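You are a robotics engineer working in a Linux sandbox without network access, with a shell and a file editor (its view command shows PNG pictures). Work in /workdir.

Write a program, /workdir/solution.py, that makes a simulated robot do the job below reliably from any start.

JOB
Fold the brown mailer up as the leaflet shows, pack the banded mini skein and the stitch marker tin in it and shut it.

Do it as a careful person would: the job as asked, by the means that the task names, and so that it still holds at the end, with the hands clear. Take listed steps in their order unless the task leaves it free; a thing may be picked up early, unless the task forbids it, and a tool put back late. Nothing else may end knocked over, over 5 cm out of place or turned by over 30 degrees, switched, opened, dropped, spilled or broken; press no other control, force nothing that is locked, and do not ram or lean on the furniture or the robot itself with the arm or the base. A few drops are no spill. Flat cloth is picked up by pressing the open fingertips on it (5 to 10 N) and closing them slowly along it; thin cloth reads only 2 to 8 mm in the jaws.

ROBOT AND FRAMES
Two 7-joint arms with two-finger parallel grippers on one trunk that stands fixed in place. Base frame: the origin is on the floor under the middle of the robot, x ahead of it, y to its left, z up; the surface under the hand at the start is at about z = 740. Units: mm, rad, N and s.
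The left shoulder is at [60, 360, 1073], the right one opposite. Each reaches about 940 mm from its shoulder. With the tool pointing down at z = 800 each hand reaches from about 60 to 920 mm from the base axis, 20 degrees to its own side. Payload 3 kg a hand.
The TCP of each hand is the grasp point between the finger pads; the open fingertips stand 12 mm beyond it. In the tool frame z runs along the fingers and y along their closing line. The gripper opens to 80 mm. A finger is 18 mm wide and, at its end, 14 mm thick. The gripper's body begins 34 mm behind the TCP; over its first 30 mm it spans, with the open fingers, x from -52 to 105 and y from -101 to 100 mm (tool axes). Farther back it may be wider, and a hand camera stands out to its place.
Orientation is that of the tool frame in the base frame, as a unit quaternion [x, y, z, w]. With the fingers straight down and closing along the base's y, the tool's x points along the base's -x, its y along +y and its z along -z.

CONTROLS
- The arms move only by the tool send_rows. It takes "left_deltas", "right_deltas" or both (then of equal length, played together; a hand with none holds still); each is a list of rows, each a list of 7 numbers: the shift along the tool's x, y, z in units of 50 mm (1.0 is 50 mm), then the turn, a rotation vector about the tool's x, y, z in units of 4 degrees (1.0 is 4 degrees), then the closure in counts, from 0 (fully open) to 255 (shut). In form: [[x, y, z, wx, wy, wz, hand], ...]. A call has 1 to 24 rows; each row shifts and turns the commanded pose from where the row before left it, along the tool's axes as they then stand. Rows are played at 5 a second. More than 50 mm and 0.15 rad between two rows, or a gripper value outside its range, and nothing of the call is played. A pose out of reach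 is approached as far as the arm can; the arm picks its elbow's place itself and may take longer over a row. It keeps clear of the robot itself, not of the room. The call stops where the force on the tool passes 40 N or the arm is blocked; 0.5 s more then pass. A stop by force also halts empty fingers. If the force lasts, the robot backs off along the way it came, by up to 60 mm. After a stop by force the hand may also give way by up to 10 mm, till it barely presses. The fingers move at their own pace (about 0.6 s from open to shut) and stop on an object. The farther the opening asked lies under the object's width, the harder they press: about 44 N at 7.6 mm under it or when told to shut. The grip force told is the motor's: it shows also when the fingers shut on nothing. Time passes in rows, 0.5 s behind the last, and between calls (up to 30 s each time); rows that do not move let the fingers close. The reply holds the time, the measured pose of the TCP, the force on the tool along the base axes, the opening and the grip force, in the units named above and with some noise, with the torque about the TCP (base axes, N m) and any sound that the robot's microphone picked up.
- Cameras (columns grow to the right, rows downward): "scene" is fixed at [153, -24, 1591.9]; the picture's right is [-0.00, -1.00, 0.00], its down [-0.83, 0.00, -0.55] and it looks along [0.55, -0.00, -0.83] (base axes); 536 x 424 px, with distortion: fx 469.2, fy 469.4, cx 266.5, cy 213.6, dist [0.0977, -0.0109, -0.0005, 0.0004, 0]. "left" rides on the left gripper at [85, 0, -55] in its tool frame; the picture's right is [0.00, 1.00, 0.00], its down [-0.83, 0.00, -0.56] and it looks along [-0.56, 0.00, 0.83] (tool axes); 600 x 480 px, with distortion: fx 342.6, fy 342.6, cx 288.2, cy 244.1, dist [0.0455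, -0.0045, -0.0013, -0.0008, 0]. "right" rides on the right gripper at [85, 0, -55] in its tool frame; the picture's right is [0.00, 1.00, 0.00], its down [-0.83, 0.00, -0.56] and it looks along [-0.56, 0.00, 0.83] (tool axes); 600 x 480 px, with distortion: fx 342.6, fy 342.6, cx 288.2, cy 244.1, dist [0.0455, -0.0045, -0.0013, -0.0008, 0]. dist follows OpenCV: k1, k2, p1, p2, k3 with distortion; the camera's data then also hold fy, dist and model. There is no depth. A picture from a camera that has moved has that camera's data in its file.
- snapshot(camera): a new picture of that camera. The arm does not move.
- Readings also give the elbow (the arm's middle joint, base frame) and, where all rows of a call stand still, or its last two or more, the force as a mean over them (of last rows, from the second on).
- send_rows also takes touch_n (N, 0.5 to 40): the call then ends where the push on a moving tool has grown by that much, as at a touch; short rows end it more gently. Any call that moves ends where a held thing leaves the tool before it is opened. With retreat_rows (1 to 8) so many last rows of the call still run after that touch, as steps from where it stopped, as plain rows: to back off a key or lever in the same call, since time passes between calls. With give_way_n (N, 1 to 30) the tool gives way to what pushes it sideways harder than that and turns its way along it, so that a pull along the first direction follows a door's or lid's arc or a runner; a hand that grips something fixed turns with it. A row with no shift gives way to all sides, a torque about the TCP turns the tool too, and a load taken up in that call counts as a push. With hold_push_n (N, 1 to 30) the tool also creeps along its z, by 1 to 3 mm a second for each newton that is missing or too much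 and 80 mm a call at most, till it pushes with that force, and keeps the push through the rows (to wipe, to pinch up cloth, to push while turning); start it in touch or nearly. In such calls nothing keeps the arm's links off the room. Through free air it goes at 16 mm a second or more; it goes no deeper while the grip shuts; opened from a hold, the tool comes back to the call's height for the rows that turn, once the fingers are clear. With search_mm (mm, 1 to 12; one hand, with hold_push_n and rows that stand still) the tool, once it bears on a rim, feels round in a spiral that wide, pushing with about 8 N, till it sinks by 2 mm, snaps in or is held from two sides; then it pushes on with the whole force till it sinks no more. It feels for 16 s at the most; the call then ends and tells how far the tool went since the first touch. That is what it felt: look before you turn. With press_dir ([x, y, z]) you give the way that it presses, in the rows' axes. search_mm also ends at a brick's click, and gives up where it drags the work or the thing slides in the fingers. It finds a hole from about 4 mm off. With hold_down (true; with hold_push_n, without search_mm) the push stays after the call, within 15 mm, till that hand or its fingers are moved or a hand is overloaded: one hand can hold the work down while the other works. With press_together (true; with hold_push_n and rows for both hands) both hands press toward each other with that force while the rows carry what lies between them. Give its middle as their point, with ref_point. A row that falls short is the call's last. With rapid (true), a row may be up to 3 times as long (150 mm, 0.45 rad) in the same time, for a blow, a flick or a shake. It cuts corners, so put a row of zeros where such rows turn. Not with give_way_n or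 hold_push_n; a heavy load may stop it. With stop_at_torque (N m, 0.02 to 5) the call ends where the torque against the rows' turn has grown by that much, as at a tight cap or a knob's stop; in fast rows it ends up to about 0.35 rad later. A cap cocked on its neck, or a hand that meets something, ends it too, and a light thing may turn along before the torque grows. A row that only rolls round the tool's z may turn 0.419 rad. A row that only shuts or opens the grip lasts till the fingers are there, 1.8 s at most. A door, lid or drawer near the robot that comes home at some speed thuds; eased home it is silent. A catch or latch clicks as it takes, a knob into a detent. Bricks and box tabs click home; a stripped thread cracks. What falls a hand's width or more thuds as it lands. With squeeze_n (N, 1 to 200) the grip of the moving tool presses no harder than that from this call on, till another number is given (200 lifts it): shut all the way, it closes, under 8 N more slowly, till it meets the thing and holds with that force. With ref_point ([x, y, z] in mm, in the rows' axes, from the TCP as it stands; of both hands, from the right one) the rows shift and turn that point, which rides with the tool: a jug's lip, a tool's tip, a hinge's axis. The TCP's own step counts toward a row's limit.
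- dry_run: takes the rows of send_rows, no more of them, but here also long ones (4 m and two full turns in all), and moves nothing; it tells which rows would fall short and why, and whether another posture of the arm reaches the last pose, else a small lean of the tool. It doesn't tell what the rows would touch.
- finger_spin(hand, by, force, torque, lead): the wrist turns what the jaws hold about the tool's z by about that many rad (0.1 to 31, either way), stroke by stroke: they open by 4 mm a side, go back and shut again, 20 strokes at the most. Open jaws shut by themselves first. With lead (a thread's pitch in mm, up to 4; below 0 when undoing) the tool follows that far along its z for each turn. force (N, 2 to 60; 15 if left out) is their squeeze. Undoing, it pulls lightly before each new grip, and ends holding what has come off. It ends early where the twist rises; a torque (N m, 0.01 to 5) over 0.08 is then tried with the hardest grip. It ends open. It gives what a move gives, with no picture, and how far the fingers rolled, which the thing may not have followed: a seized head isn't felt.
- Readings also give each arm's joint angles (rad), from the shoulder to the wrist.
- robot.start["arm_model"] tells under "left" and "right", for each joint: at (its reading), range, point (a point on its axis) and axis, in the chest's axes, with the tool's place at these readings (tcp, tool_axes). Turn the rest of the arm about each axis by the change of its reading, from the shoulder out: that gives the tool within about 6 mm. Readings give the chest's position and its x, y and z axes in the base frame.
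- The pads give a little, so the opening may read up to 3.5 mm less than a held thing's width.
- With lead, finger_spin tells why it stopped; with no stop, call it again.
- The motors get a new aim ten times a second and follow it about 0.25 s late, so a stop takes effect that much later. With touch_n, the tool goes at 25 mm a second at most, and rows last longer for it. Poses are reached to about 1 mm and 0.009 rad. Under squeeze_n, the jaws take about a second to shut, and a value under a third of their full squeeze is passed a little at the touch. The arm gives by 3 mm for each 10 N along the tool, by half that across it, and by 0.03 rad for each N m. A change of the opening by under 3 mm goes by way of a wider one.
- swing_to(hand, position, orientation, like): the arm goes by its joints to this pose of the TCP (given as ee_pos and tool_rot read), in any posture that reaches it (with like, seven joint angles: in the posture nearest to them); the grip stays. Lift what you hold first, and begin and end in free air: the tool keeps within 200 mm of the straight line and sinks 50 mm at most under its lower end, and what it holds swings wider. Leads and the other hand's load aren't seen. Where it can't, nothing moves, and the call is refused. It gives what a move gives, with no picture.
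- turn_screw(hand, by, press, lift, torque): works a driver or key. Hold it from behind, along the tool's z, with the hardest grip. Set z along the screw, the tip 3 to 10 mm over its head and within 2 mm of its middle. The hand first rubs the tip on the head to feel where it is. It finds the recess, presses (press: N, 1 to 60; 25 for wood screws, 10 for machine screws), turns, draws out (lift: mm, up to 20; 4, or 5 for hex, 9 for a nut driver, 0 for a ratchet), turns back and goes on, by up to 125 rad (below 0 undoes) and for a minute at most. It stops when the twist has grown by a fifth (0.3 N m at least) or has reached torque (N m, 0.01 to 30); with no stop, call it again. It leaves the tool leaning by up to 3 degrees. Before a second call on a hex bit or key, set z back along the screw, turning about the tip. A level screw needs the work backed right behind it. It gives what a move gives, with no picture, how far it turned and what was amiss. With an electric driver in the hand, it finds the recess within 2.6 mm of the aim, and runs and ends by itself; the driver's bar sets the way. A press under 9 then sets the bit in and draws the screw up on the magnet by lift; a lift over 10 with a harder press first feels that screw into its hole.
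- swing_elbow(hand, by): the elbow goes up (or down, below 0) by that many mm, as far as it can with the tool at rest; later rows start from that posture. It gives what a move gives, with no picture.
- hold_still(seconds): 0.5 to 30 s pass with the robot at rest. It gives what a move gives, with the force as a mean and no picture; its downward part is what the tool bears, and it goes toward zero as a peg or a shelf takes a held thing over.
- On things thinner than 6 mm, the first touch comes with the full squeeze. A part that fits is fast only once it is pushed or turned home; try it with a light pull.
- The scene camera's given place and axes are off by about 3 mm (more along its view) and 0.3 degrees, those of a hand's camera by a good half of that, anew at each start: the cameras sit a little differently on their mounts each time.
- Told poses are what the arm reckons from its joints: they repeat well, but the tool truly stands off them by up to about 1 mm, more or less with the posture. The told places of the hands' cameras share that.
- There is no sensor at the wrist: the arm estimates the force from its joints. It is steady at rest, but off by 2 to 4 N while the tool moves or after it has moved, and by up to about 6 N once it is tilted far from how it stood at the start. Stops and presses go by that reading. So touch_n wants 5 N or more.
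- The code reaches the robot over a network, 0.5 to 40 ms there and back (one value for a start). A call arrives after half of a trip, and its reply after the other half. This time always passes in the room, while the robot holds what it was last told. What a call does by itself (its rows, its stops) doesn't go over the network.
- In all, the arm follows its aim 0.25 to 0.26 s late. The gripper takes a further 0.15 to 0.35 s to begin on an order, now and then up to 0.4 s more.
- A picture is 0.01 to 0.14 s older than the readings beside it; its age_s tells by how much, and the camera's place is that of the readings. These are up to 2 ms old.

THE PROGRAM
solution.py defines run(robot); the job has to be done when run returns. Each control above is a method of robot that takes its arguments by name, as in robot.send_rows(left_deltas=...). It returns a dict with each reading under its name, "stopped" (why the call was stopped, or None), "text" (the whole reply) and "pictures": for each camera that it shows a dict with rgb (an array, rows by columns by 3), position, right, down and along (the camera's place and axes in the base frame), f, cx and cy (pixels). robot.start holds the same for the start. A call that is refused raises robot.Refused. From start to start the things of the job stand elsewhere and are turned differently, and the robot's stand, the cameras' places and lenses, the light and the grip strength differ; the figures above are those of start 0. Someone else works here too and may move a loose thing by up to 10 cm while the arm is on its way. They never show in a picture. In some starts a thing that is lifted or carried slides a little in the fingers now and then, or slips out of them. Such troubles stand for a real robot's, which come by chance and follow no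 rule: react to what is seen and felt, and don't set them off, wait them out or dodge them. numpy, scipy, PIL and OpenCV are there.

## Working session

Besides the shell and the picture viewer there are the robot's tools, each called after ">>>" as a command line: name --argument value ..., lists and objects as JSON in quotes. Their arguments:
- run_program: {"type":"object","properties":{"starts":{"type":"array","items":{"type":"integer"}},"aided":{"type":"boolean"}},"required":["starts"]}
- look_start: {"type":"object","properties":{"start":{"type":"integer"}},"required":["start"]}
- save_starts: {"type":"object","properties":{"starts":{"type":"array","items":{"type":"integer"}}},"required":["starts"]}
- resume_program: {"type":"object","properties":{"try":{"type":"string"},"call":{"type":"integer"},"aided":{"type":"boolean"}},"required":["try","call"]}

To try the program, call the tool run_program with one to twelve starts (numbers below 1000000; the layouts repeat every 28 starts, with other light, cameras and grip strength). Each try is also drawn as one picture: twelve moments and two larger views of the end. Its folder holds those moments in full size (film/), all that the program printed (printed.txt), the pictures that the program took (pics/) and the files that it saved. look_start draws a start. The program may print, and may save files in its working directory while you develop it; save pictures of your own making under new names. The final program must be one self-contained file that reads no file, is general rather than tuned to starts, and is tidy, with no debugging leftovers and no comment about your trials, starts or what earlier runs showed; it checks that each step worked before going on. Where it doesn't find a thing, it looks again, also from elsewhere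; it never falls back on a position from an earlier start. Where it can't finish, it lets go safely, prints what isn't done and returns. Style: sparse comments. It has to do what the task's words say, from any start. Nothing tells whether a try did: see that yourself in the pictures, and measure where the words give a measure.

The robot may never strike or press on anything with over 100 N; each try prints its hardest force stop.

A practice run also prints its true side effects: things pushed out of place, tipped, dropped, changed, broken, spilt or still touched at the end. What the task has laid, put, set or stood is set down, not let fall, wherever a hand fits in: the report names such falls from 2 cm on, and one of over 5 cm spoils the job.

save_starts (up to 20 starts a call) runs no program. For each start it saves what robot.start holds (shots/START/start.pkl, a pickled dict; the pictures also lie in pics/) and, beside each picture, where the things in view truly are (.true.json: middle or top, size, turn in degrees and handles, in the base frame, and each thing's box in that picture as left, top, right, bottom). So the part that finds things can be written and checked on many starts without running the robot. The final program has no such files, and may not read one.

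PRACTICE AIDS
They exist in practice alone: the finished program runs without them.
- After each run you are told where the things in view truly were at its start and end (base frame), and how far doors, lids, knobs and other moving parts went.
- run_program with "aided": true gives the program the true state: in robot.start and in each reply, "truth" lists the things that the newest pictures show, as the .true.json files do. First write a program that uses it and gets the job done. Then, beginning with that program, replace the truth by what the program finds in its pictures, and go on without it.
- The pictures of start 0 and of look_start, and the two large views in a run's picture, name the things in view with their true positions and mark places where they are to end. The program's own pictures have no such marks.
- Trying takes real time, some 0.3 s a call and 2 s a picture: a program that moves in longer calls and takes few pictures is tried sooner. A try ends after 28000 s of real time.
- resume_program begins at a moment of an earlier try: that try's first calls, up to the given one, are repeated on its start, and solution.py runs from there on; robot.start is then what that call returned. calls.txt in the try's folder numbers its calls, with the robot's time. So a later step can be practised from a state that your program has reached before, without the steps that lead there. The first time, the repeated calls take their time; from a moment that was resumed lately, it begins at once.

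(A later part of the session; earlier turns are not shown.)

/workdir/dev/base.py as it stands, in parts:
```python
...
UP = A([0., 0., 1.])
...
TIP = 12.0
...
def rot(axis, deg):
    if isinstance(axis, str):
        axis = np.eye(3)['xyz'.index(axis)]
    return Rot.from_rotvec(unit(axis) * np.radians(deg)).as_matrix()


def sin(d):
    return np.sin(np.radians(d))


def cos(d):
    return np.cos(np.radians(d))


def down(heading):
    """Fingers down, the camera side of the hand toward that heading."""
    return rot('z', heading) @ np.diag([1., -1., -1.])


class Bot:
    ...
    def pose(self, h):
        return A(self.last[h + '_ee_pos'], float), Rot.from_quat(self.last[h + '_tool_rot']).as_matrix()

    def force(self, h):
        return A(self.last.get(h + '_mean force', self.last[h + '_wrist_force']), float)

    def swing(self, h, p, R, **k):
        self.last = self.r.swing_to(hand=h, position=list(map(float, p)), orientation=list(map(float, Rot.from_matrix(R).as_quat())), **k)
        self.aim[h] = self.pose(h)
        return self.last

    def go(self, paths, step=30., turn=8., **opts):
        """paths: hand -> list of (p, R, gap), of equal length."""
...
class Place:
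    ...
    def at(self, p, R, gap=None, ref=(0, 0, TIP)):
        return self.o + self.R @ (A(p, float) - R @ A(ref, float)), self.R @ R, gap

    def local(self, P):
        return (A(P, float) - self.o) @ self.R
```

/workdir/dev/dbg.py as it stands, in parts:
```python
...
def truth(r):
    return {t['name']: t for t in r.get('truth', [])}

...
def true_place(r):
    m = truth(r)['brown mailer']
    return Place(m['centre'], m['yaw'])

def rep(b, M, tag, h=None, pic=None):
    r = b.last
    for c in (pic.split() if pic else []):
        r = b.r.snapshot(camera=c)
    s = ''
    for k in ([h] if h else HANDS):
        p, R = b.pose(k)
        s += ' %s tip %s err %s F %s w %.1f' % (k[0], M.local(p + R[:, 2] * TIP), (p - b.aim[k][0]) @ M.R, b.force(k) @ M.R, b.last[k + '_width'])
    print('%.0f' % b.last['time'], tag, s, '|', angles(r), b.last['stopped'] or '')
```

>>> run_program --starts '[3]' --aided true

```text
start 3: the program ran to its end; ended at 27 s after 22 calls; force stops 0; side effects: yarn box is still touched; picture: runs/005_start3/film.png
truly, at the start (base frame, mm): brown mailer middle [547.0, -39.0, 741.0], turned -96.0 degrees; banded mini skein middle [528.0, 254.0, 752.0], turned 178.0 degrees; brown mailer inside top [551.0, -39.0, 743.0], turned -96.0 degrees; stitch marker tin middle [652.0, -283.0, 749.0], turned 158.0 degrees; brown mailer right wall top middle [530.0, -202.0, 741.0], turned to 0.0 degrees (shut 90.0, open 0.0); brown mailer right outer wall middle [534.0, -165.0, 741.0], turned to -0.0 degrees (shut 90.0, open 0.0); brown mailer right inner wall middle [526.0, -238.0, 741.0], turned to 0.0 degrees (shut 90.0, open 0.0); brown mailer right front ear middle [449.0, -143.0, 741.0], turned to -0.0 degrees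 (shut 90.0, open 0.0); brown mailer right back ear middle [621.0, -161.0, 741.0], turned to 0.0 degrees (shut 90.0, open 0.0); brown mailer front wall middle [460.0, -30.0, 741.0], turned to 0.0 degrees (shut 90.0, open 0.0); brown mailer back wall middle [634.0, -48.0, 741.0], turned to -0.0 degrees (shut 90.0, open 0.0); brown mailer right lid wing middle [708.0, -163.0, 741.0], turned to 0.0 degrees (shut 90.0, open 0.0); brown mailer left wall top middle [564.0, 124.0, 741.0], turned to 0.0 degrees (shut 90.0, open 0.0); brown mailer left inner wall middle [567.0, 160.0, 741.0], turned to 0.0 degrees (shut 90.0, open 0.0); brown mailer left outer wall middle [560.0, 88.0, 741.0], turned to -0.0 degrees (shut 90.0, open 0.0); brown mailer left front ear middle [473.0, 83.0, 741.0], turned to -0.0 degrees (shut 90.0, open 0.0)
truly, at the end (base frame, mm): brown mailer middle [551.0, -36.0, 741.0], turned -98.0 degrees; banded mini skein middle [528.0, 254.0, 752.0], turned 178.0 degrees; brown mailer inside top [555.0, -37.0, 743.0], turned -98.0 degrees; brown mailer right outer wall middle [534.0, -162.0, 741.0], turned to 0.0 degrees (shut 90.0, open 0.0); brown mailer back wall middle [638.0, -48.0, 741.0], turned to 0.0 degrees (shut 90.0, open 0.0); brown mailer right back ear middle [621.0, -161.0, 742.0], turned to 0.0 degrees (shut 90.0, open 0.0); brown mailer left outer wall middle [568.0, 89.0, 742.0], turned to 0.0 degrees (shut 90.0, open 0.0); brown mailer front wall middle [464.0, -25.0, 742.0], turned to 0.3 degrees (shut 90.0, open 0.0); brown mailer right wall top middle [529.0, -199.0, 742.0], turned to -0.0 degrees (shut 90.0, open 0.0); brown mailer left front ear middle [481.0, 88.0, 742.0], turned to 0.0 degrees (shut 90.0, open 0.0); brown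 mailer right front ear middle [450.0, -137.0, 742.0], turned to 0.0 degrees (shut 90.0, open 0.0); brown mailer left wall top middle [573.0, 126.0, 742.0], turned to -0.0 degrees (shut 90.0, open 0.0); brown mailer left back ear middle [652.0, 65.0, 742.0], turned to 0.0 degrees (shut 90.0, open 0.0); brown mailer right inner wall middle [524.0, -235.0, 742.0], turned to -0.0 degrees (shut 90.0, open 0.0); brown mailer right lid wing middle [708.0, -166.0, 741.0], turned to 0.0 degrees (shut 90.0, open 0.0); brown mailer lid middle [723.0, -60.0, 742.0], turned to -0.0 degrees (shut 90.0, open 0.0)
truly, parts that move: brown mailer right wall top turns from 90 (shut) to 0 (open) degrees: 0 at the start, 0 to 0 on the way, -0 at the end; brown mailer right outer wall turns from 90 (shut) to 0 (open) degrees: -0 at the start, -0 to -0 on the way, 0 at the end; brown mailer right inner wall turns from 90 (shut) to 0 (open) degrees: 0 at the start, 0 to 0 on the way, -0 at the end; brown mailer right front ear turns from 90 (shut) to 0 (open) degrees: -0 at the start, -0 to -0 on the way, 0 at the end; brown mailer right back ear turns from 90 (shut) to 0 (open) degrees: 0 at the start, 0 to 0 on the way, 0 at the end; brown mailer front wall turns from 90 (shut) to 0 (open) degrees: 0 at the start, 0 to 0.3 on the way, 0.3 at the end; brown mailer back wall turns from 90 (shut) to 0 (open) degrees: -0 at the start, -0 to -0 on the way, 0 at the end; brown mailer right lid wing turns from 90 (shut) to 0 (open) degrees: 0 at the start, 0 to 0 on the way, 0 at the end
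[49.1 25.7  6.6] err [0. 0. 0.] F [ 4.  -2.3 12.4] w 0.0 |  | box [548 -38 741] yaw -96.0 tilt 0 
10 above  l tip [-54.3 -90.2  13.1] err [ 0.7 -0.   0.3] F [0.2 0.1 1.1] w 80.0 r tip [49.  25.7  6.6] err [-0.1 -0.   0. ] F [ 5.6 -2.6 15.2] w 0.0 |  | box [548 -38 741] yaw -96.0 tilt 0 
13 touch  l tip [-54.3 -90.3   3.7] err [0. 0. 0.] F [-0.6  0.8 -0.2] w 80.0 r tip [49.  25.8  6.6] err [-0.1  0.1  0. ] F [ 4.8 -3.4 15.4] w 0.0 |  | box [548 -37 741] yaw -96.0 tilt 0 stopped in row 9 (left hand): the force on the tool changed by as much as was asked; the commanded pose now lies on the row's line, as far along as the tool got
z 1.8208455092146323
14 up  l tip [-55.3 -90.1   4.5] err [-0.3  0.1 -0.1] F [0.  0.5 0.8] w 80.0 r tip [49.  25.8  6.6] err [-0.1  0.1  0. ] F [ 4.7 -3.3 15.4] w 0.0 |  | box [548 -37 741] yaw -96.0 tilt 0 
17 edge  l tip [-55.6 -76.3   4.1] err [-0.6 -0.2 -0.5] F [ 1. -2. -1.] w 80.0 r tip [48.3 26.8  6.7] err [-0.8  1.1  0.1] F [ 2.6  0.1 14.2] w 0.0 |  | box [550 -37 741] yaw -98.0 tilt 0 
y -116.25153150838936
19 a15  l tip [-55.3 -73.1  18.7] err [-0.3  0.7 -0.7] F [ 0.1 -1.5  0.9] w 80.0 |  | box [551 -36 741] yaw -98.0 tilt 0 
19 a15  l tip [-55.3 -73.1  18.7] err [-0.3  0.7 -0.7] F [ 0.1 -1.5  0.9] w 80.0 |  | box [551 -36 741] yaw -98.0 tilt 0 
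20 a30  l tip [-54.9 -67.3  32.7] err [ 0.1  0.3 -0.4] F [0.  0.5 0.3] w 80.0 |  | box [551 -36 741] yaw -98.0 tilt 0 
20 a30  l tip [-54.9 -67.3  32.7] err [ 0.1  0.3 -0.4] F [0.  0.5 0.3] w 80.0 |  | box [551 -36 741] yaw -98.0 tilt 0 
22 a45  l tip [-55.2 -56.9  44.6] err [-0.2  0.9 -0. ] F [-0.3 -0.3  0.1] w 80.0 |  | box [551 -36 741] yaw -98.0 tilt 0 
22 a45  l tip [-55.2 -56.9  44.6] err [-0.2  0.9 -0. ] F [-0.3 -0.3  0.1] w 80.0 |  | box [551 -36 741] yaw -98.0 tilt 0 
23 a60  l tip [-55.4 -44.5  52.9] err [-0.4  0.5 -0.4] F [0.5 0.3 1.1] w 80.0 |  | box [551 -36 741] yaw -98.0 tilt 0 
23 a60  l tip [-55.4 -44.5  52.9] err [-0.4  0.5 -0.4] F [0.5 0.3 1.1] w 80.0 |  | box [551 -36 741] yaw -98.0 tilt 0 
25 a75  l tip [-55.5 -30.2  57.7] err [-0.5 -0.1 -0.5] F [0.3 1.  0.1] w 80.0 |  | box [551 -36 741] yaw -98.0 tilt 0 
25 a75  l tip [-55.5 -30.2  57.7] err [-0.5 -0.1 -0.5] F [0.3 1.  0.1] w 80.0 |  | box [551 -36 741] yaw -98.0 tilt 0 
26 a90  l tip [-55.  -13.8  58.9] err [ 0.   0.3 -0.2] F [-1.1  0.9  0.9] w 80.0 |  | box [551 -36 741] yaw -98.0 tilt 0 
26 a90  l tip [-55.  -13.8  58.9] err [ 0.   0.3 -0.2] F [-1.1  0.9  0.9] w 80.0 |  | box [551 -36 741] yaw -98.0 tilt 0
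```

```bash
cd /workdir; head -32 runs/005_start3/printed.txt | cut -c1-260 | grep -v -e chest -e elbow -e joint -e ^left; cat >> dev/dbg.py <<'E'

import builtins
def print(*a, **k):
    with open('log.txt', 'a') as f:
        builtins.print(*a, file=f, **k)
E
sed -i "s/b.last\['stopped'\] or ''/(b.last['stopped'] or '')[:110]/" dev/dbg.py
cat > dev/e1.py <<'E'

def run(robot):
    b = Bot(robot)
    M = true_place(robot.start)
    RR = rot('x', -35) @ down(90)
    RL = down(-90)
    b.swing('left', [400, 350, 1000], down(180))
    b.swing('right', *M.at([-10, 15, 100], RR)[:2])
    b.go({'right': [M.at([-10, 15, 16], RR, 80)]})
    b.go({'right': [M.at([-10, 15, 0], RR, 80)]}, step=2, touch_n=6)
    rep(b, M, 'touch', 'right')
    b.go({'right': [(*b.aim['right'], 80)] * 5}, hold_push_n=20, hold_down=True, press_dir=list(RR.T @ -UP))
    rep(b, M, 'hold', 'right')
    ref = (-9, 0, TIP); X = -26
    b.swing('left', *M.at([X, -130, 100], RL, ref=ref)[:2])
    b.go({'left': [M.at([X, -130, 10], RL, 0, ref)]})
    b.go({'left': [M.at([X, -130, -4], RL, 0, ref)]}, step=1.5, touch_n=6)
    rep(b, M, 'touch')
    p, R = b.pose('left'); z = M.local(p + R @ ref)[2] + .7
    b.go({'left': [M.at([X, -130, z], RL, 0, ref)]*2})
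    b.go({'left': [M.at([X, -116, z], RL, 0, ref)]}, step=1, touch_n=6)
    rep(b, M, 'edge', pic='left')
    p, R = b.pose('left'); y = M.local(p + R @ ref)[1]
    print('y', y)
    L = -54 - y - 1
    for a0 in range(0, 90, 15):
        b.go({'left': [M.at([X, -54 - L * cos(a), z + L * sin(a) - a * .08], RL, 0, ref) for a in np.arange(a0, a0 + 16, 3)]})
        rep(b, M, 'a%d' % (a0 + 15), 'left')
    rep(b, M, 'up', pic='left')
    b.go({'left': [M.at([X, -130, 60], RL, 0, ref)]}, step=10)
    for i in range(4):
        rep(b, M, 'rel', 'left', pic='left')
        b.last = robot.hold_still(seconds=3 ** i)
E
cat > dev/mk.sh <<'E'
cd /workdir; cat dev/base.py dev/dbg.py "$@" > solution.py; python3 -m py_compile solution.py
E
cat > dev/log.sh <<'E'
cd /workdir; d=$(ls -d runs/* | tail -1); echo $d; cat $(find $d -name log.txt)
E
sh dev/mk.sh dev/e1.py
```

```text
6 touch  r tip [50.4 25.1  6.7] err [0. 0. 0.] F [ 1.1 -1.1  2.9] w 0.0 |  | box [547 -39 741] yaw -96.0 tilt 0 stopped in row 5 (right hand): the force on the tool changed by as much as was asked; the commanded pose now lies on the row's line, as far along as
time: 7.0
right_ee_pos: [566.9, -95.6, 757.5]
right_tool_rot: [-0.654, 0.725, 0.146, 0.161]
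right_wrist_force: [-3.6, -4.1, 14.6]
right_mean force: [-2.75, -3.77, 12.36]
right_still pressing with: 15
right_moment: [-0.01, -0.01, -0.09]
right_width: 0.0
right_gripper_force: 21.4
7 hold  r tip [49.1 25.7  6.6] err [0. 0. 0.] F [ 4.  -2.3 12.4] w 0.0 |  | box [548 -38 741] yaw -96.0 tilt 0 
10 above  l tip [-54.3 -90.2  13.1] err [ 0.7 -0.   0.3] F [0.2 0.1 1.1] w 80.0 r tip [49.  25.7  6.6] err [-0.1 -0.   0. ] F [ 5.6 -2.6 15.2] w 0.0 |  | box [548 -38 741] yaw -96.0 tilt 0 
13 touch  l tip [-54.3 -90.3   3.7] err [0. 0. 0.] F [-0.6  0.8 -0.2] w 80.0 r tip [49.  25.8  6.6] err [-0.1  0.1  0. ] F [ 4.8 -3.4 15.4] w 0.0 |  | box [548 -37 741] yaw -96.0 tilt 0 stopped in row 9 (left hand): the force on the tool changed by as much as 
z 1.8208455092146323
14 up  l tip [-55.3 -90.1   4.5] err [-0.3  0.1 -0.1] F [0.  0.5 0.8] w 80.0 r tip [49.  25.8  6.6] err [-0.1  0.1  0. ] F [ 4.7 -3.3 15.4] w 0.0 |  | box [548 -37 741] yaw -96.0 tilt 0 
17 edge  l tip [-55.6 -76.3   4.1] err [-0.6 -0.2 -0.5] F [ 1. -2. -1.] w 80.0 r tip [48.3 26.8  6.7] err [-0.8  1.1  0.1] F [ 2.6  0.1 14.2] w 0.0 |  | box [550 -37 741] yaw -98.0 tilt 0 
y -116.25153150838936
19 a15  l tip [-55.3 -73.1  18.7] err [-0.3  0.7 -0.7] F [ 0.1 -1.5  0.9] w 80.0 |  | box [551 -36 741] yaw -98.0 tilt 0 
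```

>>> run_program --starts '[3]' --aided true

```text
start 3: the program ran to its end; ended at 76 s after 27 calls; force stops 0; side effects: yarn box is still touched; picture: runs/006_start3/film.png
truly, at the start (base frame, mm): brown mailer middle [547.0, -39.0, 741.0], turned -96.0 degrees; banded mini skein middle [528.0, 254.0, 752.0], turned 178.0 degrees; brown mailer inside top [551.0, -39.0, 743.0], turned -96.0 degrees; stitch marker tin middle [652.0, -283.0, 749.0], turned 158.0 degrees; brown mailer right wall top middle [530.0, -202.0, 741.0], turned to 0.0 degrees (shut 90.0, open 0.0); brown mailer right outer wall middle [534.0, -165.0, 741.0], turned to -0.0 degrees (shut 90.0, open 0.0); brown mailer right inner wall middle [526.0, -238.0, 741.0], turned to 0.0 degrees (shut 90.0, open 0.0); brown mailer right front ear middle [449.0, -143.0, 741.0], turned to -0.0 degrees (shut 90.0, open 0.0); brown mailer right back ear middle [621.0, -161.0, 741.0], turned to 0.0 degrees (shut 90.0, open 0.0); brown mailer front wall middle [460.0, -30.0, 741.0], turned to 0.0 degrees (shut 90.0, open 0.0); brown mailer back wall middle [634.0, -48.0, 741.0], turned to -0.0 degrees (shut 90.0, open 0.0); brown mailer right lid wing middle [708.0, -163.0, 741.0], turned to 0.0 degrees (shut 90.0, open 0.0); brown mailer left wall top middle [564.0, 124.0, 741.0], turned to 0.0 degrees (shut 90.0, open 0.0); brown mailer left inner wall middle [567.0, 160.0, 741.0], turned to 0.0 degrees (shut 90.0, open 0.0); brown mailer left outer wall middle [560.0, 88.0, 741.0], turned to -0.0 degrees (shut 90.0, open 0.0); brown mailer left front ear middle [473.0, 83.0, 741.0], turned to -0.0 degrees (shut 90.0, open 0.0)
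truly, at the end (base frame, mm): brown mailer middle [549.0, -38.0, 741.0], turned -96.0 degrees; banded mini skein middle [528.0, 254.0, 752.0], turned 178.0 degrees; brown mailer inside top [553.0, -39.0, 743.0], turned -96.0 degrees; stitch marker tin middle [652.0, -283.0, 749.0], turned 158.0 degrees; brown mailer back wall middle [636.0, -47.0, 741.0], turned to 0.0 degrees (shut 90.0, open 0.0); brown mailer front wall middle [462.0, -29.0, 742.0], turned to 0.4 degrees (shut 90.0, open 0.0); brown mailer left outer wall middle [562.0, 88.0, 742.0], turned to 0.2 degrees (shut 90.0, open 0.0); brown mailer left back ear middle [646.0, 66.0, 742.0], turned to 0.0 degrees (shut 90.0, open 0.0); brown mailer left front ear middle [475.0, 84.0, 742.0], turned to 0.0 degrees (shut 90.0, open 0.0); brown mailer right outer wall middle [536.0, -165.0, 741.0], turned to 0.0 degrees (shut 90.0, open 0.0); brown mailer right back ear middle [623.0, -160.0, 742.0], turned to 0.0 degrees (shut 90.0, open 0.0); brown mailer lid middle [721.0, -56.0, 742.0], turned to -0.0 degrees (shut 90.0, open 0.0); brown mailer left wall top middle [565.0, 125.0, 742.0], turned to -0.0 degrees (shut 90.0, open 0.0); brown mailer right front ear middle [451.0, -143.0, 742.0], turned to 0.0 degrees (shut 90.0, open 0.0); brown mailer right wall top middle [532.0, -201.0, 742.0], turned to -0.0 degrees (shut 90.0, open 0.0); brown mailer left lid wing middle [732.0, 50.0, 741.0], turned to 0.0 degrees (shut 90.0, open 0.0)
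truly, parts that move: brown mailer right wall top turns from 90 (shut) to 0 (open) degrees: 0 at the start, 0 to 0 on the way, -0 at the end; brown mailer right outer wall turns from 90 (shut) to 0 (open) degrees: -0 at the start, -0 to -0 on the way, 0 at the end; brown mailer right inner wall turns from 90 (shut) to 0 (open) degrees: 0 at the start, 0 to 0 on the way, 0 at the end; brown mailer right front ear turns from 90 (shut) to 0 (open) degrees: -0 at the start, -0 to -0 on the way, 0 at the end; brown mailer right back ear turns from 90 (shut) to 0 (open) degrees: 0 at the start, 0 to 0 on the way, 0 at the end; brown mailer front wall turns from 90 (shut) to 0 (open) degrees: 0 at the start, 0 to 0.4 on the way, 0.4 at the end; brown mailer back wall turns from 90 (shut) to 0 (open) degrees: -0 at the start, -0 to -0 on the way, 0 at the end; brown mailer right lid wing turns from 90 (shut) to 0 (open) degrees: 0 at the start, 0 to 0 on the way, 0 at the end
```

```bash
cd /workdir; sh dev/log.sh
```

```text
runs/006_start3
9 touch  r tip [-10.7  14.3   8.3] err [0. 0. 0.] F [ 2.4 -1.6  4.2] w 80.0 |  | box [547 -39 741] yaw -96.0 tilt 0 stopped in row 7 (right hand): the force on the tool changed by as much as was asked; the commanded pose now l
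11 hold  r tip [-10.7  14.4   8. ] err [0. 0. 0.] F [ 6.4 -6.  18.3] w 80.0 |  | box [547 -39 741] yaw -96.0 tilt 0 
17 touch  l tip [ -25.1 -139.     0.5] err [0. 0. 0.] F [ 1.   0.6 -0.4] w 0.0 r tip [-10.9  14.6   8. ] err [-0.2  0.2  0. ] F [ 5.6 -4.1 20.7] w 80.0 |  | box [547 -39 741] yaw -96.0 tilt 0 stopped in row 9 (left hand): the force on the tool changed by as much as was asked; the commanded pose now li
21 edge  l tip [ -26.3 -128.8    0.7] err [0. 0. 0.] F [-0.7  0.9  1. ] w 0.0 r tip [-11.1  15.8   7.9] err [-0.4  1.4 -0.1] F [ 4.5 -1.  19.4] w 80.0 |  | box [549 -39 741] yaw -96.0 tilt 0 stopped in row 14 (left hand): the force on the tool changed by as much as was asked; the commanded pose now l
y -119.75295359120747
23 a15  l tip [ -26.8 -125.5   16.5] err [-0.7  0.1 -0.2] F [0.6 0.2 0.5] w 0.0 |  | box [549 -39 741] yaw -96.0 tilt 0 
25 a30  l tip [ -26.  -118.7   31.8] err [-0.   0.3  0.6] F [0.6 1.2 0.4] w 0.0 |  | box [549 -39 741] yaw -96.0 tilt 0 
27 a45  l tip [ -25.6 -108.5   42.7] err [ 0.4  0.3 -0.7] F [-1.  1.  1.] w 0.0 |  | box [549 -39 741] yaw -96.0 tilt 0 
28 a60  l tip [-26.6 -95.6  52.3] err [-0.6 -0.2 -0.2] F [-0.2  1.  -0.4] w 0.0 |  | box [549 -39 741] yaw -96.0 tilt 0 
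30 a75  l tip [-25.7 -79.6  58.3] err [0.3 0.1 0.6] F [-1.3 -0.3  0.1] w 0.0 |  | box [549 -39 741] yaw -96.0 tilt 0 
32 a90  l tip [-26.1 -63.2  58.9] err [-0.  -0.2  0.2] F [0.4 0.9 1. ] w 0.0 |  | box [549 -39 741] yaw -96.0 tilt 0 
32 up  l tip [-26.1 -63.2  58.9] err [-0.  -0.2  0.2] F [0.4 0.9 1. ] w 0.0 r tip [-11.1  15.8   7.9] err [-0.4  1.4 -0.1] F [ 4.  -0.8 19.9] w 80.0 |  | box [549 -39 741] yaw -96.0 tilt 0 
34 rel  l tip [ -25.9 -138.7   60.4] err [0.1 0.2 0.4] F [-0.   0.1  1.2] w 0.0 |  | box [549 -39 741] yaw -96.0 tilt 0 
36 rel  l tip [ -26.2 -138.5   60.3] err [-0.2  0.5  0.3] F [0.2 0.3 0.4] w 0.0 |  | box [549 -39 741] yaw -96.0 tilt 0 
39 rel  l tip [ -26.1 -138.5   60.3] err [-0.1  0.5  0.3] F [-0.   0.5  0.4] w 0.0 |  | box [549 -38 741] yaw -96.0 tilt 0 
49 rel  l tip [ -26.2 -138.5   60.3] err [-0.2  0.5  0.3] F [-0.2  0.1 -0.2] w 0.0 |  | box [549 -38 741] yaw -96.0 tilt 0 
```

```bash
cd /workdir; cat > dev/e1.py <<'E'

def F(b, n='front wall'):
    return truth(b.last)['brown mailer ' + n]['now']

def run(robot):
    b = Bot(robot)
    M = true_place(robot.start)
    RR = rot('x', -35) @ down(90)
    b.swing('left', [400, 350, 1000], down(180))
    b.swing('right', *M.at([-10, 25, 100], RR)[:2])
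    b.go({'right': [M.at([-10, 25, 16], RR, 80)]})
    b.go({'right': [M.at([-10, 25, 0], RR, 80)]}, step=2, touch_n=6)
    b.go({'right': [(*b.aim['right'], 80)] * 5}, hold_push_n=28, hold_down=True, press_dir=list(RR.T @ -UP))
    rep(b, M, 'hold', 'right')
    X = -26
    first = True
    for name, RL, ref, gap in [('side', down(-90), (-9, 0, TIP), 0), ('corner20', rot('x', 20) @ down(-90), (-9, 0, TIP), 0), ('corner-10', rot('x', -8) @ down(-90), (-9, 0, TIP), 0), ('corner5', rot('x', 5) @ down(-90), (-9, 0, TIP), 0), ('corner45', rot('x', 45) @ down(90), (-9, 0, TIP), 0)]:
        try:
            b.swing('left', *M.at([X, -135, 60], RL, ref=ref)[:2])
        except robot.Refused as e:
            print(name, e); continue
        if first: rep(b, M, 'see', 'left', 'left'); first = False
        b.go({'left': [M.at([X, -135, 14], RL, gap, ref)]})
        b.go({'left': [M.at([X, -135, -4], RL, gap, ref)]}, step=1.5, touch_n=6)
        p, R = b.pose('left'); z = M.local(p + R @ ref)[2] + .2
        b.go({'left': [M.at([X, -128, z], RL, gap, ref)]*2})
        b.go({'left': [M.at([X, -110, z], RL, gap, ref)]}, step=1, touch_n=6)
        p, R = b.pose('left'); y = M.local(p + R @ ref)[1]
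        print(name, 'y', y, 'z', z, b.last['stopped'] is not None)
        for d in (2, 4):
            L = -54 - y - d
            b.go({'left': [M.at([X, -54 - L, z], RL, gap, ref)] * 3}, step=1)
            rep(b, M, 'pre%d' % d)
            for aa in ([1, 2, 3], [5, 7, 9, 12]):
                b.go({'left': [M.at([X, -54 - L * cos(a), z + L * sin(a)], RL, gap, ref) for a in aa]})
                print('   ', aa[-1], F(b), b.force('left') @ M.R)
            b.go({'left': [M.at([X, -130, z + 15], RL, gap, ref), M.at([X, -130, z], RL, gap, ref)]}, step=10)
            print('   rel', F(b))
            if F(b) > 1:
                b.go({'left': [M.at([X, -130, z + 25], RL, gap, ref), M.at([X, -100, z + 25], RL, gap, ref), M.at([X, -100, z + 3], RL, gap, ref), M.at([X, -100, z + 25], RL, gap, ref), M.at([X, -130, z + 25], RL, gap, ref), M.at([X, -130, z], RL, gap, ref)]}, step=10)
                print('   flat', F(b))
        b.go({'left': [M.at([X, -150, 60], RL, gap, ref)]})
E
sh dev/mk.sh dev/e1.py
```

```text
(no output)
```

>>> run_program --starts '[3]' --aided true

```text
start 3: the program ran to its end; ended at 129 s after 77 calls; force stops 1, the hardest at 40 N; side effects: yarn box is still touched; picture: runs/007_start3/film.png
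truly, at the start (base frame, mm): brown mailer middle [547.0, -39.0, 741.0], turned -96.0 degrees; banded mini skein middle [528.0, 254.0, 752.0], turned 178.0 degrees; brown mailer inside top [551.0, -39.0, 743.0], turned -96.0 degrees; stitch marker tin middle [652.0, -283.0, 749.0], turned 158.0 degrees; brown mailer right wall top middle [530.0, -202.0, 741.0], turned to 0.0 degrees (shut 90.0, open 0.0); brown mailer right outer wall middle [534.0, -165.0, 741.0], turned to -0.0 degrees (shut 90.0, open 0.0); brown mailer right inner wall middle [526.0, -238.0, 741.0], turned to 0.0 degrees (shut 90.0, open 0.0); brown mailer right front ear middle [449.0, -143.0, 741.0], turned to -0.0 degrees (shut 90.0, open 0.0); brown mailer right back ear middle [621.0, -161.0, 741.0], turned to 0.0 degrees (shut 90.0, open 0.0); brown mailer front wall middle [460.0, -30.0, 741.0], turned to 0.0 degrees (shut 90.0, open 0.0); brown mailer back wall middle [634.0, -48.0, 741.0], turned to -0.0 degrees (shut 90.0, open 0.0); brown mailer right lid wing middle [708.0, -163.0, 741.0], turned to 0.0 degrees (shut 90.0, open 0.0); brown mailer left wall top middle [564.0, 124.0, 741.0], turned to 0.0 degrees (shut 90.0, open 0.0); brown mailer left inner wall middle [567.0, 160.0, 741.0], turned to 0.0 degrees (shut 90.0, open 0.0); brown mailer left outer wall middle [560.0, 88.0, 741.0], turned to -0.0 degrees (shut 90.0, open 0.0); brown mailer left front ear middle [473.0, 83.0, 741.0], turned to -0.0 degrees (shut 90.0, open 0.0)
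truly, at the end (base frame, mm): brown mailer middle [552.0, -38.0, 741.0], turned -96.0 degrees; banded mini skein middle [528.0, 254.0, 752.0], turned 178.0 degrees; brown mailer inside top [556.0, -38.0, 743.0], turned -96.0 degrees; stitch marker tin middle [652.0, -283.0, 749.0], turned 158.0 degrees; brown mailer back wall middle [639.0, -47.0, 742.0], turned to 0.0 degrees (shut 90.0, open 0.0); brown mailer front wall middle [465.0, -28.0, 742.0], turned to -0.0 degrees (shut 90.0, open 0.0); brown mailer left back ear middle [649.0, 66.0, 742.0], turned to 0.0 degrees (shut 90.0, open 0.0); brown mailer left outer wall middle [565.0, 89.0, 742.0], turned to 0.1 degrees (shut 90.0, open 0.0); brown mailer left front ear middle [478.0, 85.0, 742.0], turned to 0.0 degrees (shut 90.0, open 0.0); brown mailer right back ear middle [625.0, -160.0, 742.0], turned to 0.0 degrees (shut 90.0, open 0.0); brown mailer right outer wall middle [538.0, -164.0, 742.0], turned to 0.0 degrees (shut 90.0, open 0.0); brown mailer lid middle [724.0, -56.0, 742.0], turned to -0.0 degrees (shut 90.0, open 0.0); brown mailer left wall top middle [569.0, 125.0, 742.0], turned to -0.0 degrees (shut 90.0, open 0.0); brown mailer right front ear middle [454.0, -141.0, 742.0], turned to 0.0 degrees (shut 90.0, open 0.0); brown mailer left lid wing middle [735.0, 50.0, 742.0], turned to 0.0 degrees (shut 90.0, open 0.0); brown mailer right wall top middle [534.0, -200.0, 742.0], turned to -0.0 degrees (shut 90.0, open 0.0)
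truly, parts that move: brown mailer right wall top turns from 90 (shut) to 0 (open) degrees: 0 at the start, 0 to 0 on the way, -0 at the end; brown mailer right outer wall turns from 90 (shut) to 0 (open) degrees: -0 at the start, -0 to -0 on the way, 0 at the end; brown mailer right inner wall turns from 90 (shut) to 0 (open) degrees: 0 at the start, 0 to 0 on the way, 0 at the end; brown mailer right front ear turns from 90 (shut) to 0 (open) degrees: -0 at the start, -0 to -0 on the way, 0 at the end; brown mailer right back ear turns from 90 (shut) to 0 (open) degrees: 0 at the start, 0 to 0 on the way, 0 at the end; brown mailer front wall turns from 90 (shut) to 0 (open) degrees: 0 at the start, 0 to 8.9 on the way, -0 at the end; brown mailer back wall turns from 90 (shut) to 0 (open) degrees: -0 at the start, -0 to -0 on the way, 0 at the end; brown mailer right lid wing turns from 90 (shut) to 0 (open) degrees: 0 at the start, 0 to 0 on the way, 0 at the end
```

```bash
cd /workdir; sh dev/log.sh
```

```text
runs/007_start3
11 hold  r tip [-10.3  25.5   8. ] err [0. 0. 0.] F [ 8.1 -7.7 24.6] w 80.0 |  | box [547 -38 741] yaw -96.0 tilt 0 
13 see  l tip [ -25.6 -144.5   60.2] err [0. 0. 0.] F [-0.1  0.7  1.6] w 80.0 |  | box [548 -38 741] yaw -96.0 tilt 0 
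side y -119.86393695609046 z 0.41896859749892884 True
23 pre2  l tip [ -25.9 -128.1    0.2] err [ 0.  -1.3 -0.2] F [ 0.7 -1.9  0.3] w 0.0 r tip [-10.6  27.1   7.5] err [-0.4  1.6 -0.4] F [ 7.  -4.2 26.7] w 80.0 |  | box [549 -38 741] yaw -96.0 tilt 0 
    3 1.9 [ 0.4 -3.7 -0.8]
    12 0.0 [-1.   0.7  0.4]
   rel 0.0
31 pre4  l tip [ -25.9 -127.7    0.1] err [ 0.1 -2.8 -0.3] F [-0.9 -4.4  1. ] w 0.0 r tip [-10.8  27.3   7.5] err [-0.6  1.7 -0.4] F [ 5.8 -3.7 26.7] w 80.0 |  | box [549 -38 741] yaw -96.0 tilt 0 
    3 1.9 [ 0.7 -3.6  0.1]
    12 8.9 [ 1.3 -6.  -0.9]
   rel -0.0
corner20 y -110.73070707847499 z 6.720707457265985 False
47 pre2  l tip [ -25.7 -118.6    4.1] err [ 0.3 -1.5  0.5] F [ 0.1 -1.1 -0.7] w 0.0 r tip [-11.2  27.8   7.8] err [-0.9  2.2 -0.1] F [ 5.6 -2.9 27.5] w 80.0 |  | box [550 -38 741] yaw -96.0 tilt 0 
    3 -0.0 [ 1.   0.9 -0.2]
    12 -0.0 [1.2 0.4 1.2]
   rel -0.0
57 pre4  l tip [ -25.2 -116.6    4.6] err [ 0.8 -1.4  1. ] F [-0.3  0.3  0.1] w 0.0 r tip [-11.3  27.9   7.8] err [-1.   2.3 -0.1] F [ 6.  -2.6 27.5] w 80.0 |  | box [550 -38 741] yaw -96.0 tilt 0 
    3 -0.0 [-0.   1.   0.3]
    12 -0.0 [ 0.8  0.4 -1.1]
   rel -0.0
corner-10 y -119.8570902011092 z 0.47479662431380804 True
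73 pre2  l tip [ -26.9 -127.5    1.4] err [-0.8 -0.7 -0.3] F [-0.8 -2.9  2.9] w 0.0 r tip [-11.4  27.9   7.8] err [-1.1  2.3 -0.1] F [ 5.7 -2.5 27.3] w 80.0 |  | box [550 -37 741] yaw -96.0 tilt 0 
    3 1.9 [ 0.6 -1.7 -1. ]
    12 0.6 [0.6 1.1 0.4]
   rel 0.6
81 pre4  l tip [ -26.1 -127.4    1.6] err [-0.1 -2.6 -0.1] F [-0.3 -5.   4.4] w 0.0 r tip [-11.4  28.    7.8] err [-1.2  2.4 -0.1] F [ 5.3 -1.6 27.1] w 80.0 | F=0 | box [550 -37 741] yaw -96.0 tilt 0 
    3 1.5 [ 1.3 -5.4  0.3]
    12 0.2 [ 0.6  2.1 -0.4]
   rel 0.2
corner5 y -125.05294148082946 z 2.2368570716489105 True
95 pre2  l tip [ -25.9 -131.5    1.5] err [0.2 0.4 0.1] F [-0.   1.6  0.4] w 0.0 r tip [-11.6  28.1   7.8] err [-1.3  2.5 -0.1] F [ 4.8 -1.6 28.3] w 80.0 |  | box [550 -37 741] yaw -96.0 tilt 0 
    3 0.2 [-0.2  0.6  0.4]
    12 0.2 [ 0.6 -0.6 -0.8]
   rel 0.2
101 pre4  l tip [ -25.9 -130.3    1.4] err [ 0.2 -0.3 -0. ] F [ 1.  -0.5 -1.3] w 0.0 r tip [-11.6  28.1   7.8] err [-1.3  2.5 -0.1] F [ 5.4 -1.2 28.3] w 80.0 |  | box [550 -37 741] yaw -96.0 tilt 0 
    3 0.2 [-0.5  1.5 -0.6]
    12 0.2 [ 0.1  0.7 -0.7]
   rel 0.2
corner45 y -120.49647197888454 z 0.24566200637327712 True
118 pre2  l tip [ -25.8 -114.     7.2] err [ 0.2 -2.   0.5] F [-1.9 -3.4  1.5] w 0.0 r tip [-11.6  28.2   7.8] err [-1.3  2.6 -0.1] F [ 4.7 -0.8 26.8] w 80.0 |  | box [550 -37 741] yaw -96.0 tilt 0 
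    3 -0.0 [ 0.2 -1.5  1.4]
    12 -0.0 [-0.9 -0.1  0.6]
   rel -0.0
124 pre4  l tip [ -25.8 -120.2    6.4] err [0. 0. 0.] F [ 1.8 -0.7 -0.5] w 1.6 r tip [-11.6  28.    8.2] err [-1.4  2.4  0.3] F [ 3.1 -1.   4.7] w 80.0 |  | box [550 -37 741] yaw -96.0 tilt 0 stopped in row 6 (left hand): the force on the tool passed its limit at 40 N (the readings are from after the 
    3 -0.0 [ 0.3 -1.   0.2]
    12 -0.0 [-0.5 -0.9 -0.1]
   rel -0.0
```

```bash
cd /workdir; cat > dev/e1.py <<'E'

def F(b, n='front wall'):
    return truth(b.last)['brown mailer ' + n]['now']

def run(robot):
    b = Bot(robot)
    M = true_place(robot.start)
    RR = rot('x', -45) @ down(90)
    b.swing('left', [400, 350, 1000], down(180))
    b.swing('right', *M.at([-10, 30, 100], RR)[:2])
    b.go({'right': [M.at([-10, 30, 16], RR, 80)]})
    b.go({'right': [M.at([-10, 30, 0], RR, 80)]}, step=2, touch_n=6)
    b.go({'right': [(*b.aim['right'], 80)] * 5}, hold_push_n=25, hold_down=True, press_dir=list(RR.T @ -UP))
    rep(b, M, 'hold', 'right')
    X = -26
    RL, ref, gap = down(-90), (-9, 0, TIP), 0
    b.swing('left', *M.at([X, -135, 60], RL, ref=ref)[:2])
    rep(b, M, 'see', 'left', 'left')
    b.go({'left': [M.at([X, -128, 8], RL, gap, ref)]})
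    b.go({'left': [M.at([X, -128, -4], RL, gap, ref)]}, step=1.5, touch_n=6)
    p, R = b.pose('left'); z = M.local(p + R @ ref)[2] - .3
    b.go({'left': [M.at([X, -126, z], RL, gap, ref)]*2})
    L = 62
    b.go({'left': [M.at([X, -54 - L - 4, z], RL, gap, ref)] + [M.at([X, -54 - L * cos(a), z + L * sin(a) + 1.5 * (1 - cos(a))], RL, gap, ref) for a in [0, 0, 0, 2, 6, 12, 20, 30, 40]]})
    rep(b, M, '40')
    b.go({'left': [M.at([X, -130, 40], RL, gap, ref)]})
    print('rel', F(b)); b.last = robot.hold_still(seconds=3); print('rel', F(b))
    b.go({'left': [M.at([X, -130, 3], RL, gap, ref)]})
    b.go({'left': [M.at([X, -54 - 66 * cos(a), 66 * sin(a) - 10], RL, gap, ref) for a in [15, 20, 30]]})
    for top in (60, 90, 110, 130, 150):
        def at(a):
            if a <= 90: return M.at([X, -54 - 67.5 * cos(a) - 1.5, 66 * sin(a) - 12], RL, gap, ref)
            return M.at([X, -54 - 50 * cos(a) - 1.5 * sin(a), 50 * sin(a) + 1.5 - 1.5 * cos(a)], rot('x', 20) @ RL, gap, ref)
        b.go({'left': [at(a) for a in range(30, top + 1, 10)]})
        rep(b, M, 'top%d' % top, 'left')
        b.go({'left': [at(a) for a in range(top, 19, -10)]})
        print('rel', F(b)); b.last = robot.hold_still(seconds=3); print('rel', F(b))
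    b.last = robot.hold_still(seconds=20); print('rel', F(b))
E
sh dev/mk.sh dev/e1.py
```

```text
(no output)
```

>>> run_program --starts '[3]' --aided true

```text
start 3: the program ran to its end; ended at 92 s after 31 calls; force stops 0; side effects: yarn box lid is still touched; picture: runs/008_start3/film.png
truly, at the start (base frame, mm): brown mailer middle [547.0, -39.0, 741.0], turned -96.0 degrees; banded mini skein middle [528.0, 254.0, 752.0], turned 178.0 degrees; brown mailer inside top [551.0, -39.0, 743.0], turned -96.0 degrees; stitch marker tin middle [652.0, -283.0, 749.0], turned 158.0 degrees; brown mailer right wall top middle [530.0, -202.0, 741.0], turned to 0.0 degrees (shut 90.0, open 0.0); brown mailer right outer wall middle [534.0, -165.0, 741.0], turned to -0.0 degrees (shut 90.0, open 0.0); brown mailer right inner wall middle [526.0, -238.0, 741.0], turned to 0.0 degrees (shut 90.0, open 0.0); brown mailer right front ear middle [449.0, -143.0, 741.0], turned to -0.0 degrees (shut 90.0, open 0.0); brown mailer right back ear middle [621.0, -161.0, 741.0], turned to 0.0 degrees (shut 90.0, open 0.0); brown mailer front wall middle [460.0, -30.0, 741.0], turned to 0.0 degrees (shut 90.0, open 0.0); brown mailer back wall middle [634.0, -48.0, 741.0], turned to -0.0 degrees (shut 90.0, open 0.0); brown mailer right lid wing middle [708.0, -163.0, 741.0], turned to 0.0 degrees (shut 90.0, open 0.0); brown mailer left wall top middle [564.0, 124.0, 741.0], turned to 0.0 degrees (shut 90.0, open 0.0); brown mailer left inner wall middle [567.0, 160.0, 741.0], turned to 0.0 degrees (shut 90.0, open 0.0); brown mailer left outer wall middle [560.0, 88.0, 741.0], turned to -0.0 degrees (shut 90.0, open 0.0); brown mailer left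 front ear middle [473.0, 83.0, 741.0], turned to -0.0 degrees (shut 90.0, open 0.0)
truly, at the end (base frame, mm): brown mailer middle [555.0, -34.0, 742.0], turned -97.0 degrees; banded mini skein middle [528.0, 254.0, 752.0], turned 178.0 degrees; brown mailer inside top [559.0, -35.0, 743.0], turned -97.0 degrees; stitch marker tin middle [652.0, -283.0, 749.0], turned 158.0 degrees; brown mailer back wall middle [642.0, -44.0, 741.0], turned to -0.0 degrees (shut 90.0, open 0.0); brown mailer front wall middle [469.0, -24.0, 742.0], turned to 0.0 degrees (shut 90.0, open 0.0); brown mailer left front ear middle [483.0, 89.0, 741.0], turned to 0.0 degrees (shut 90.0, open 0.0); brown mailer left back ear middle [654.0, 69.0, 742.0], turned to 0.2 degrees (shut 90.0, open 0.0); brown mailer left outer wall middle [570.0, 92.0, 742.0], turned to 0.0 degrees (shut 90.0, open 0.0); brown mailer right back ear middle [628.0, -157.0, 742.0], turned to 0.3 degrees (shut 90.0, open 0.0); brown mailer lid middle [728.0, -54.0, 741.0], turned to 0.1 degrees (shut 90.0, open 0.0); brown mailer right front ear middle [457.0, -138.0, 742.0], turned to -0.0 degrees (shut 90.0, open 0.0); brown mailer right outer wall middle [541.0, -160.0, 742.0], turned to 0.0 degrees (shut 90.0, open 0.0); brown mailer left wall top middle [574.0, 128.0, 742.0], turned to -0.0 degrees (shut 90.0, open 0.0); brown mailer left lid wing middle [740.0, 52.0, 742.0], turned to 0.2 degrees (shut 90.0, open 0.0); brown mailer right wall top middle [537.0, -197.0, 742.0], turned to -0.0 degrees (shut 90.0, open 0.0)
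truly, parts that move: brown mailer right wall top turns from 90 (shut) to 0 (open) degrees: 0 at the start, 0 to 0 on the way, -0 at the end; brown mailer right outer wall turns from 90 (shut) to 0 (open) degrees: -0 at the start, -0 to 0.1 on the way, 0 at the end; brown mailer right inner wall turns from 90 (shut) to 0 (open) degrees: 0 at the start, 0 to 0 on the way, 0 at the end; brown mailer right front ear turns from 90 (shut) to 0 (open) degrees: -0 at the start, -0 to -0 on the way, -0 at the end; brown mailer right back ear turns from 90 (shut) to 0 (open) degrees: 0 at the start, 0 to 0.3 on the way, 0.3 at the end; brown mailer front wall turns from 90 (shut) to 0 (open) degrees: 0 at the start, 0 to 0 on the way, 0 at the end; brown mailer back wall turns from 90 (shut) to 0 (open) degrees: -0 at the start, -0.1 to -0 on the way, -0 at the end; brown mailer right lid wing turns from 90 (shut) to 0 (open) degrees: 0 at the start, 0 to 0 on the way, 0 at the end
```

```bash
cd /workdir; sh dev/log.sh
```

```text
runs/008_start3
10 hold  r tip [-13.7  34.9  13.6] err [0. 0. 0.] F [ 4.7 -6.8 17.6] w 80.0 |  | box [553 -35 742] yaw -96.0 tilt 0 
13 see  l tip [ -26.  -144.3   60.7] err [0. 0. 0.] F [ 0.   0.5 -0.4] w 80.0 |  | box [555 -35 742] yaw -97.0 tilt 0 
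20 40  l tip [ -26.  -110.    40.5] err [0.  0.6 0.4] F [ 0.6 -0.3 -1.1] w 0.0 r tip [-14.2  36.2  11.8] err [-0.5  1.3 -1.7] F [ 5.5 -7.4 23. ] w 80.0 |  | box [555 -35 742] yaw -97.0 tilt 0 
rel 0.0
rel 0.0
28 top60  l tip [-25.7 -98.1  45.9] err [0.3 0.1 0.7] F [1.1 0.  2.1] w 0.0 |  | box [555 -34 742] yaw -97.0 tilt 0 
rel 0.0
rel 0.0
35 top90  l tip [-26.2 -64.4  53.5] err [-0.1  0.1 -0.5] F [ 1.  -0.1 -0.5] w 0.0 |  | box [555 -34 742] yaw -97.0 tilt 0 
rel 0.0
rel 0.0
43 top110  l tip [-25.9 -46.8  45.8] err [ 0.2 -0.  -0.1] F [-1.2  1.1  0.2] w 0.0 |  | box [555 -34 742] yaw -97.0 tilt 0 
rel 0.0
rel 0.0
53 top130  l tip [-26.3 -30.6  37.8] err [-0.2  0.8  0.1] F [-0.3 -0.3 -0.4] w 0.0 |  | box [555 -34 742] yaw -97.0 tilt 0 
rel 0.0
rel 0.0
64 top150  l tip [-26.5 -18.5  23.7] err [-0.5  1.4 -1. ] F [-0.1  1.5  0.1] w 0.0 |  | box [555 -34 742] yaw -97.0 tilt 0 
rel 0.0
rel 0.0
rel 0.0
```

```bash
cd /workdir; sed -i "s/rot('x', -45) @ down(90)/rot('x', -32) @ down(90)/; s/rot('x', 20) @ RL/rot('x', 25) @ RL/; s/(60, 90, 110, 130, 150)/(60, 90, 115, 140)/" dev/e1.py; sh dev/mk.sh dev/e1.py
```

```text
(no output)
```

>>> run_program --starts '[3]' --aided true

```text
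start 3: the program ran to its end; ended at 80 s after 28 calls; force stops 1, the hardest at 40 N; side effects: yarn box is still touched; picture: runs/009_start3/film.png
truly, at the start (base frame, mm): brown mailer middle [547.0, -39.0, 741.0], turned -96.0 degrees; banded mini skein middle [528.0, 254.0, 752.0], turned 178.0 degrees; brown mailer inside top [551.0, -39.0, 743.0], turned -96.0 degrees; stitch marker tin middle [652.0, -283.0, 749.0], turned 158.0 degrees; brown mailer right wall top middle [530.0, -202.0, 741.0], turned to 0.0 degrees (shut 90.0, open 0.0); brown mailer right outer wall middle [534.0, -165.0, 741.0], turned to -0.0 degrees (shut 90.0, open 0.0); brown mailer right inner wall middle [526.0, -238.0, 741.0], turned to 0.0 degrees (shut 90.0, open 0.0); brown mailer right front ear middle [449.0, -143.0, 741.0], turned to -0.0 degrees (shut 90.0, open 0.0); brown mailer right back ear middle [621.0, -161.0, 741.0], turned to 0.0 degrees (shut 90.0, open 0.0); brown mailer front wall middle [460.0, -30.0, 741.0], turned to 0.0 degrees (shut 90.0, open 0.0); brown mailer back wall middle [634.0, -48.0, 741.0], turned to -0.0 degrees (shut 90.0, open 0.0); brown mailer right lid wing middle [708.0, -163.0, 741.0], turned to 0.0 degrees (shut 90.0, open 0.0); brown mailer left wall top middle [564.0, 124.0, 741.0], turned to 0.0 degrees (shut 90.0, open 0.0); brown mailer left inner wall middle [567.0, 160.0, 741.0], turned to 0.0 degrees (shut 90.0, open 0.0); brown mailer left outer wall middle [560.0, 88.0, 741.0], turned to -0.0 degrees (shut 90.0, open 0.0); brown mailer left front ear middle [473.0, 83.0, 741.0], turned to -0.0 degrees (shut 90.0, open 0.0)
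truly, at the end (base frame, mm): brown mailer middle [549.0, -38.0, 741.0], turned -96.0 degrees; banded mini skein middle [528.0, 254.0, 752.0], turned 178.0 degrees; brown mailer inside top [553.0, -38.0, 743.0], turned -96.0 degrees; stitch marker tin middle [652.0, -283.0, 749.0], turned 158.0 degrees; brown mailer front wall middle [462.0, -29.0, 741.0], turned to -0.0 degrees (shut 90.0, open 0.0); brown mailer back wall middle [636.0, -47.0, 741.0], turned to 0.0 degrees (shut 90.0, open 0.0); brown mailer left front ear middle [475.0, 84.0, 742.0], turned to 0.0 degrees (shut 90.0, open 0.0); brown mailer left back ear middle [647.0, 66.0, 742.0], turned to 0.0 degrees (shut 90.0, open 0.0); brown mailer left outer wall middle [562.0, 88.0, 742.0], turned to 0.0 degrees (shut 90.0, open 0.0); brown mailer right back ear middle [623.0, -160.0, 742.0], turned to 0.0 degrees (shut 90.0, open 0.0); brown mailer lid middle [722.0, -56.0, 741.0], turned to -0.0 degrees (shut 90.0, open 0.0); brown mailer right outer wall middle [536.0, -164.0, 742.0], turned to 0.0 degrees (shut 90.0, open 0.0); brown mailer right front ear middle [452.0, -142.0, 742.0], turned to 0.0 degrees (shut 90.0, open 0.0); brown mailer left wall top middle [566.0, 125.0, 742.0], turned to -0.0 degrees (shut 90.0, open 0.0); brown mailer left lid wing middle [733.0, 50.0, 742.0], turned to 0.0 degrees (shut 90.0, open 0.0); brown mailer right wall top middle [532.0, -201.0, 742.0], turned to -0.0 degrees (shut 90.0, open 0.0)
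truly, parts that move: brown mailer right wall top turns from 90 (shut) to 0 (open) degrees: 0 at the start, 0 to 0 on the way, -0 at the end; brown mailer right outer wall turns from 90 (shut) to 0 (open) degrees: -0 at the start, -0 to -0 on the way, 0 at the end; brown mailer right inner wall turns from 90 (shut) to 0 (open) degrees: 0 at the start, 0 to 0 on the way, 0 at the end; brown mailer right front ear turns from 90 (shut) to 0 (open) degrees: -0 at the start, -0 to -0 on the way, 0 at the end; brown mailer right back ear turns from 90 (shut) to 0 (open) degrees: 0 at the start, 0 to 0 on the way, 0 at the end; brown mailer front wall turns from 90 (shut) to 0 (open) degrees: 0 at the start, 0 to 0 on the way, -0 at the end; brown mailer back wall turns from 90 (shut) to 0 (open) degrees: -0 at the start, -0 to -0 on the way, 0 at the end; brown mailer right lid wing turns from 90 (shut) to 0 (open) degrees: 0 at the start, 0 to 0 on the way, 0 at the end
```

```bash
cd /workdir; sh dev/log.sh
```

```text
runs/009_start3
11 hold  r tip [-10.7  30.4   7.4] err [0. 0. 0.] F [ 6.8 -6.3 22.1] w 79.8 |  | box [547 -39 741] yaw -96.0 tilt 0 
13 see  l tip [ -25.4 -144.5   60. ] err [0. 0. 0.] F [-0.1  0.5  1.9] w 80.0 |  | box [547 -38 741] yaw -96.0 tilt 0 
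19 40  l tip [ -27.  -128.6    0.2] err [0. 0. 0.] F [ 1.7 -0.5  1.9] w 0.0 r tip [-11.2  32.1   8.3] err [-0.5  1.7  0.9] F [3.3 0.4 2.4] w 80.0 |  | box [548 -38 742] yaw -96.0 tilt 0 stopped in row 3 (right hand): the force on the tool passed its limit at 40 N (the readings are from after the
rel 0.0
rel 0.0
27 top60  l tip [-25.5 -98.2  45.1] err [ 0.5  0.  -0.1] F [-0.5  0.  -0.1] w 0.0 |  | box [549 -38 741] yaw -96.0 tilt 0 
rel 0.0
rel 0.0
34 top90  l tip [-25.4 -64.7  53.7] err [ 0.6 -0.1 -0.3] F [-0.8 -0.6 -0.5] w 0.0 |  | box [549 -38 741] yaw -96.0 tilt 0 
rel 0.0
rel 0.0
42 top115  l tip [-25.4 -47.   45.2] err [ 0.6 -0.5  0. ] F [0.5 0.1 0.1] w 0.0 |  | box [549 -38 741] yaw -96.0 tilt 0 
rel 0.0
rel 0.0
53 top140  l tip [-25.  -25.5  30.6] err [ 1.1 -0.7 -0.4] F [ 0.2 -0.1 -0.8] w 0.0 |  | box [549 -38 741] yaw -96.0 tilt 0 
rel 0.0
rel 0.0
rel -0.0
```

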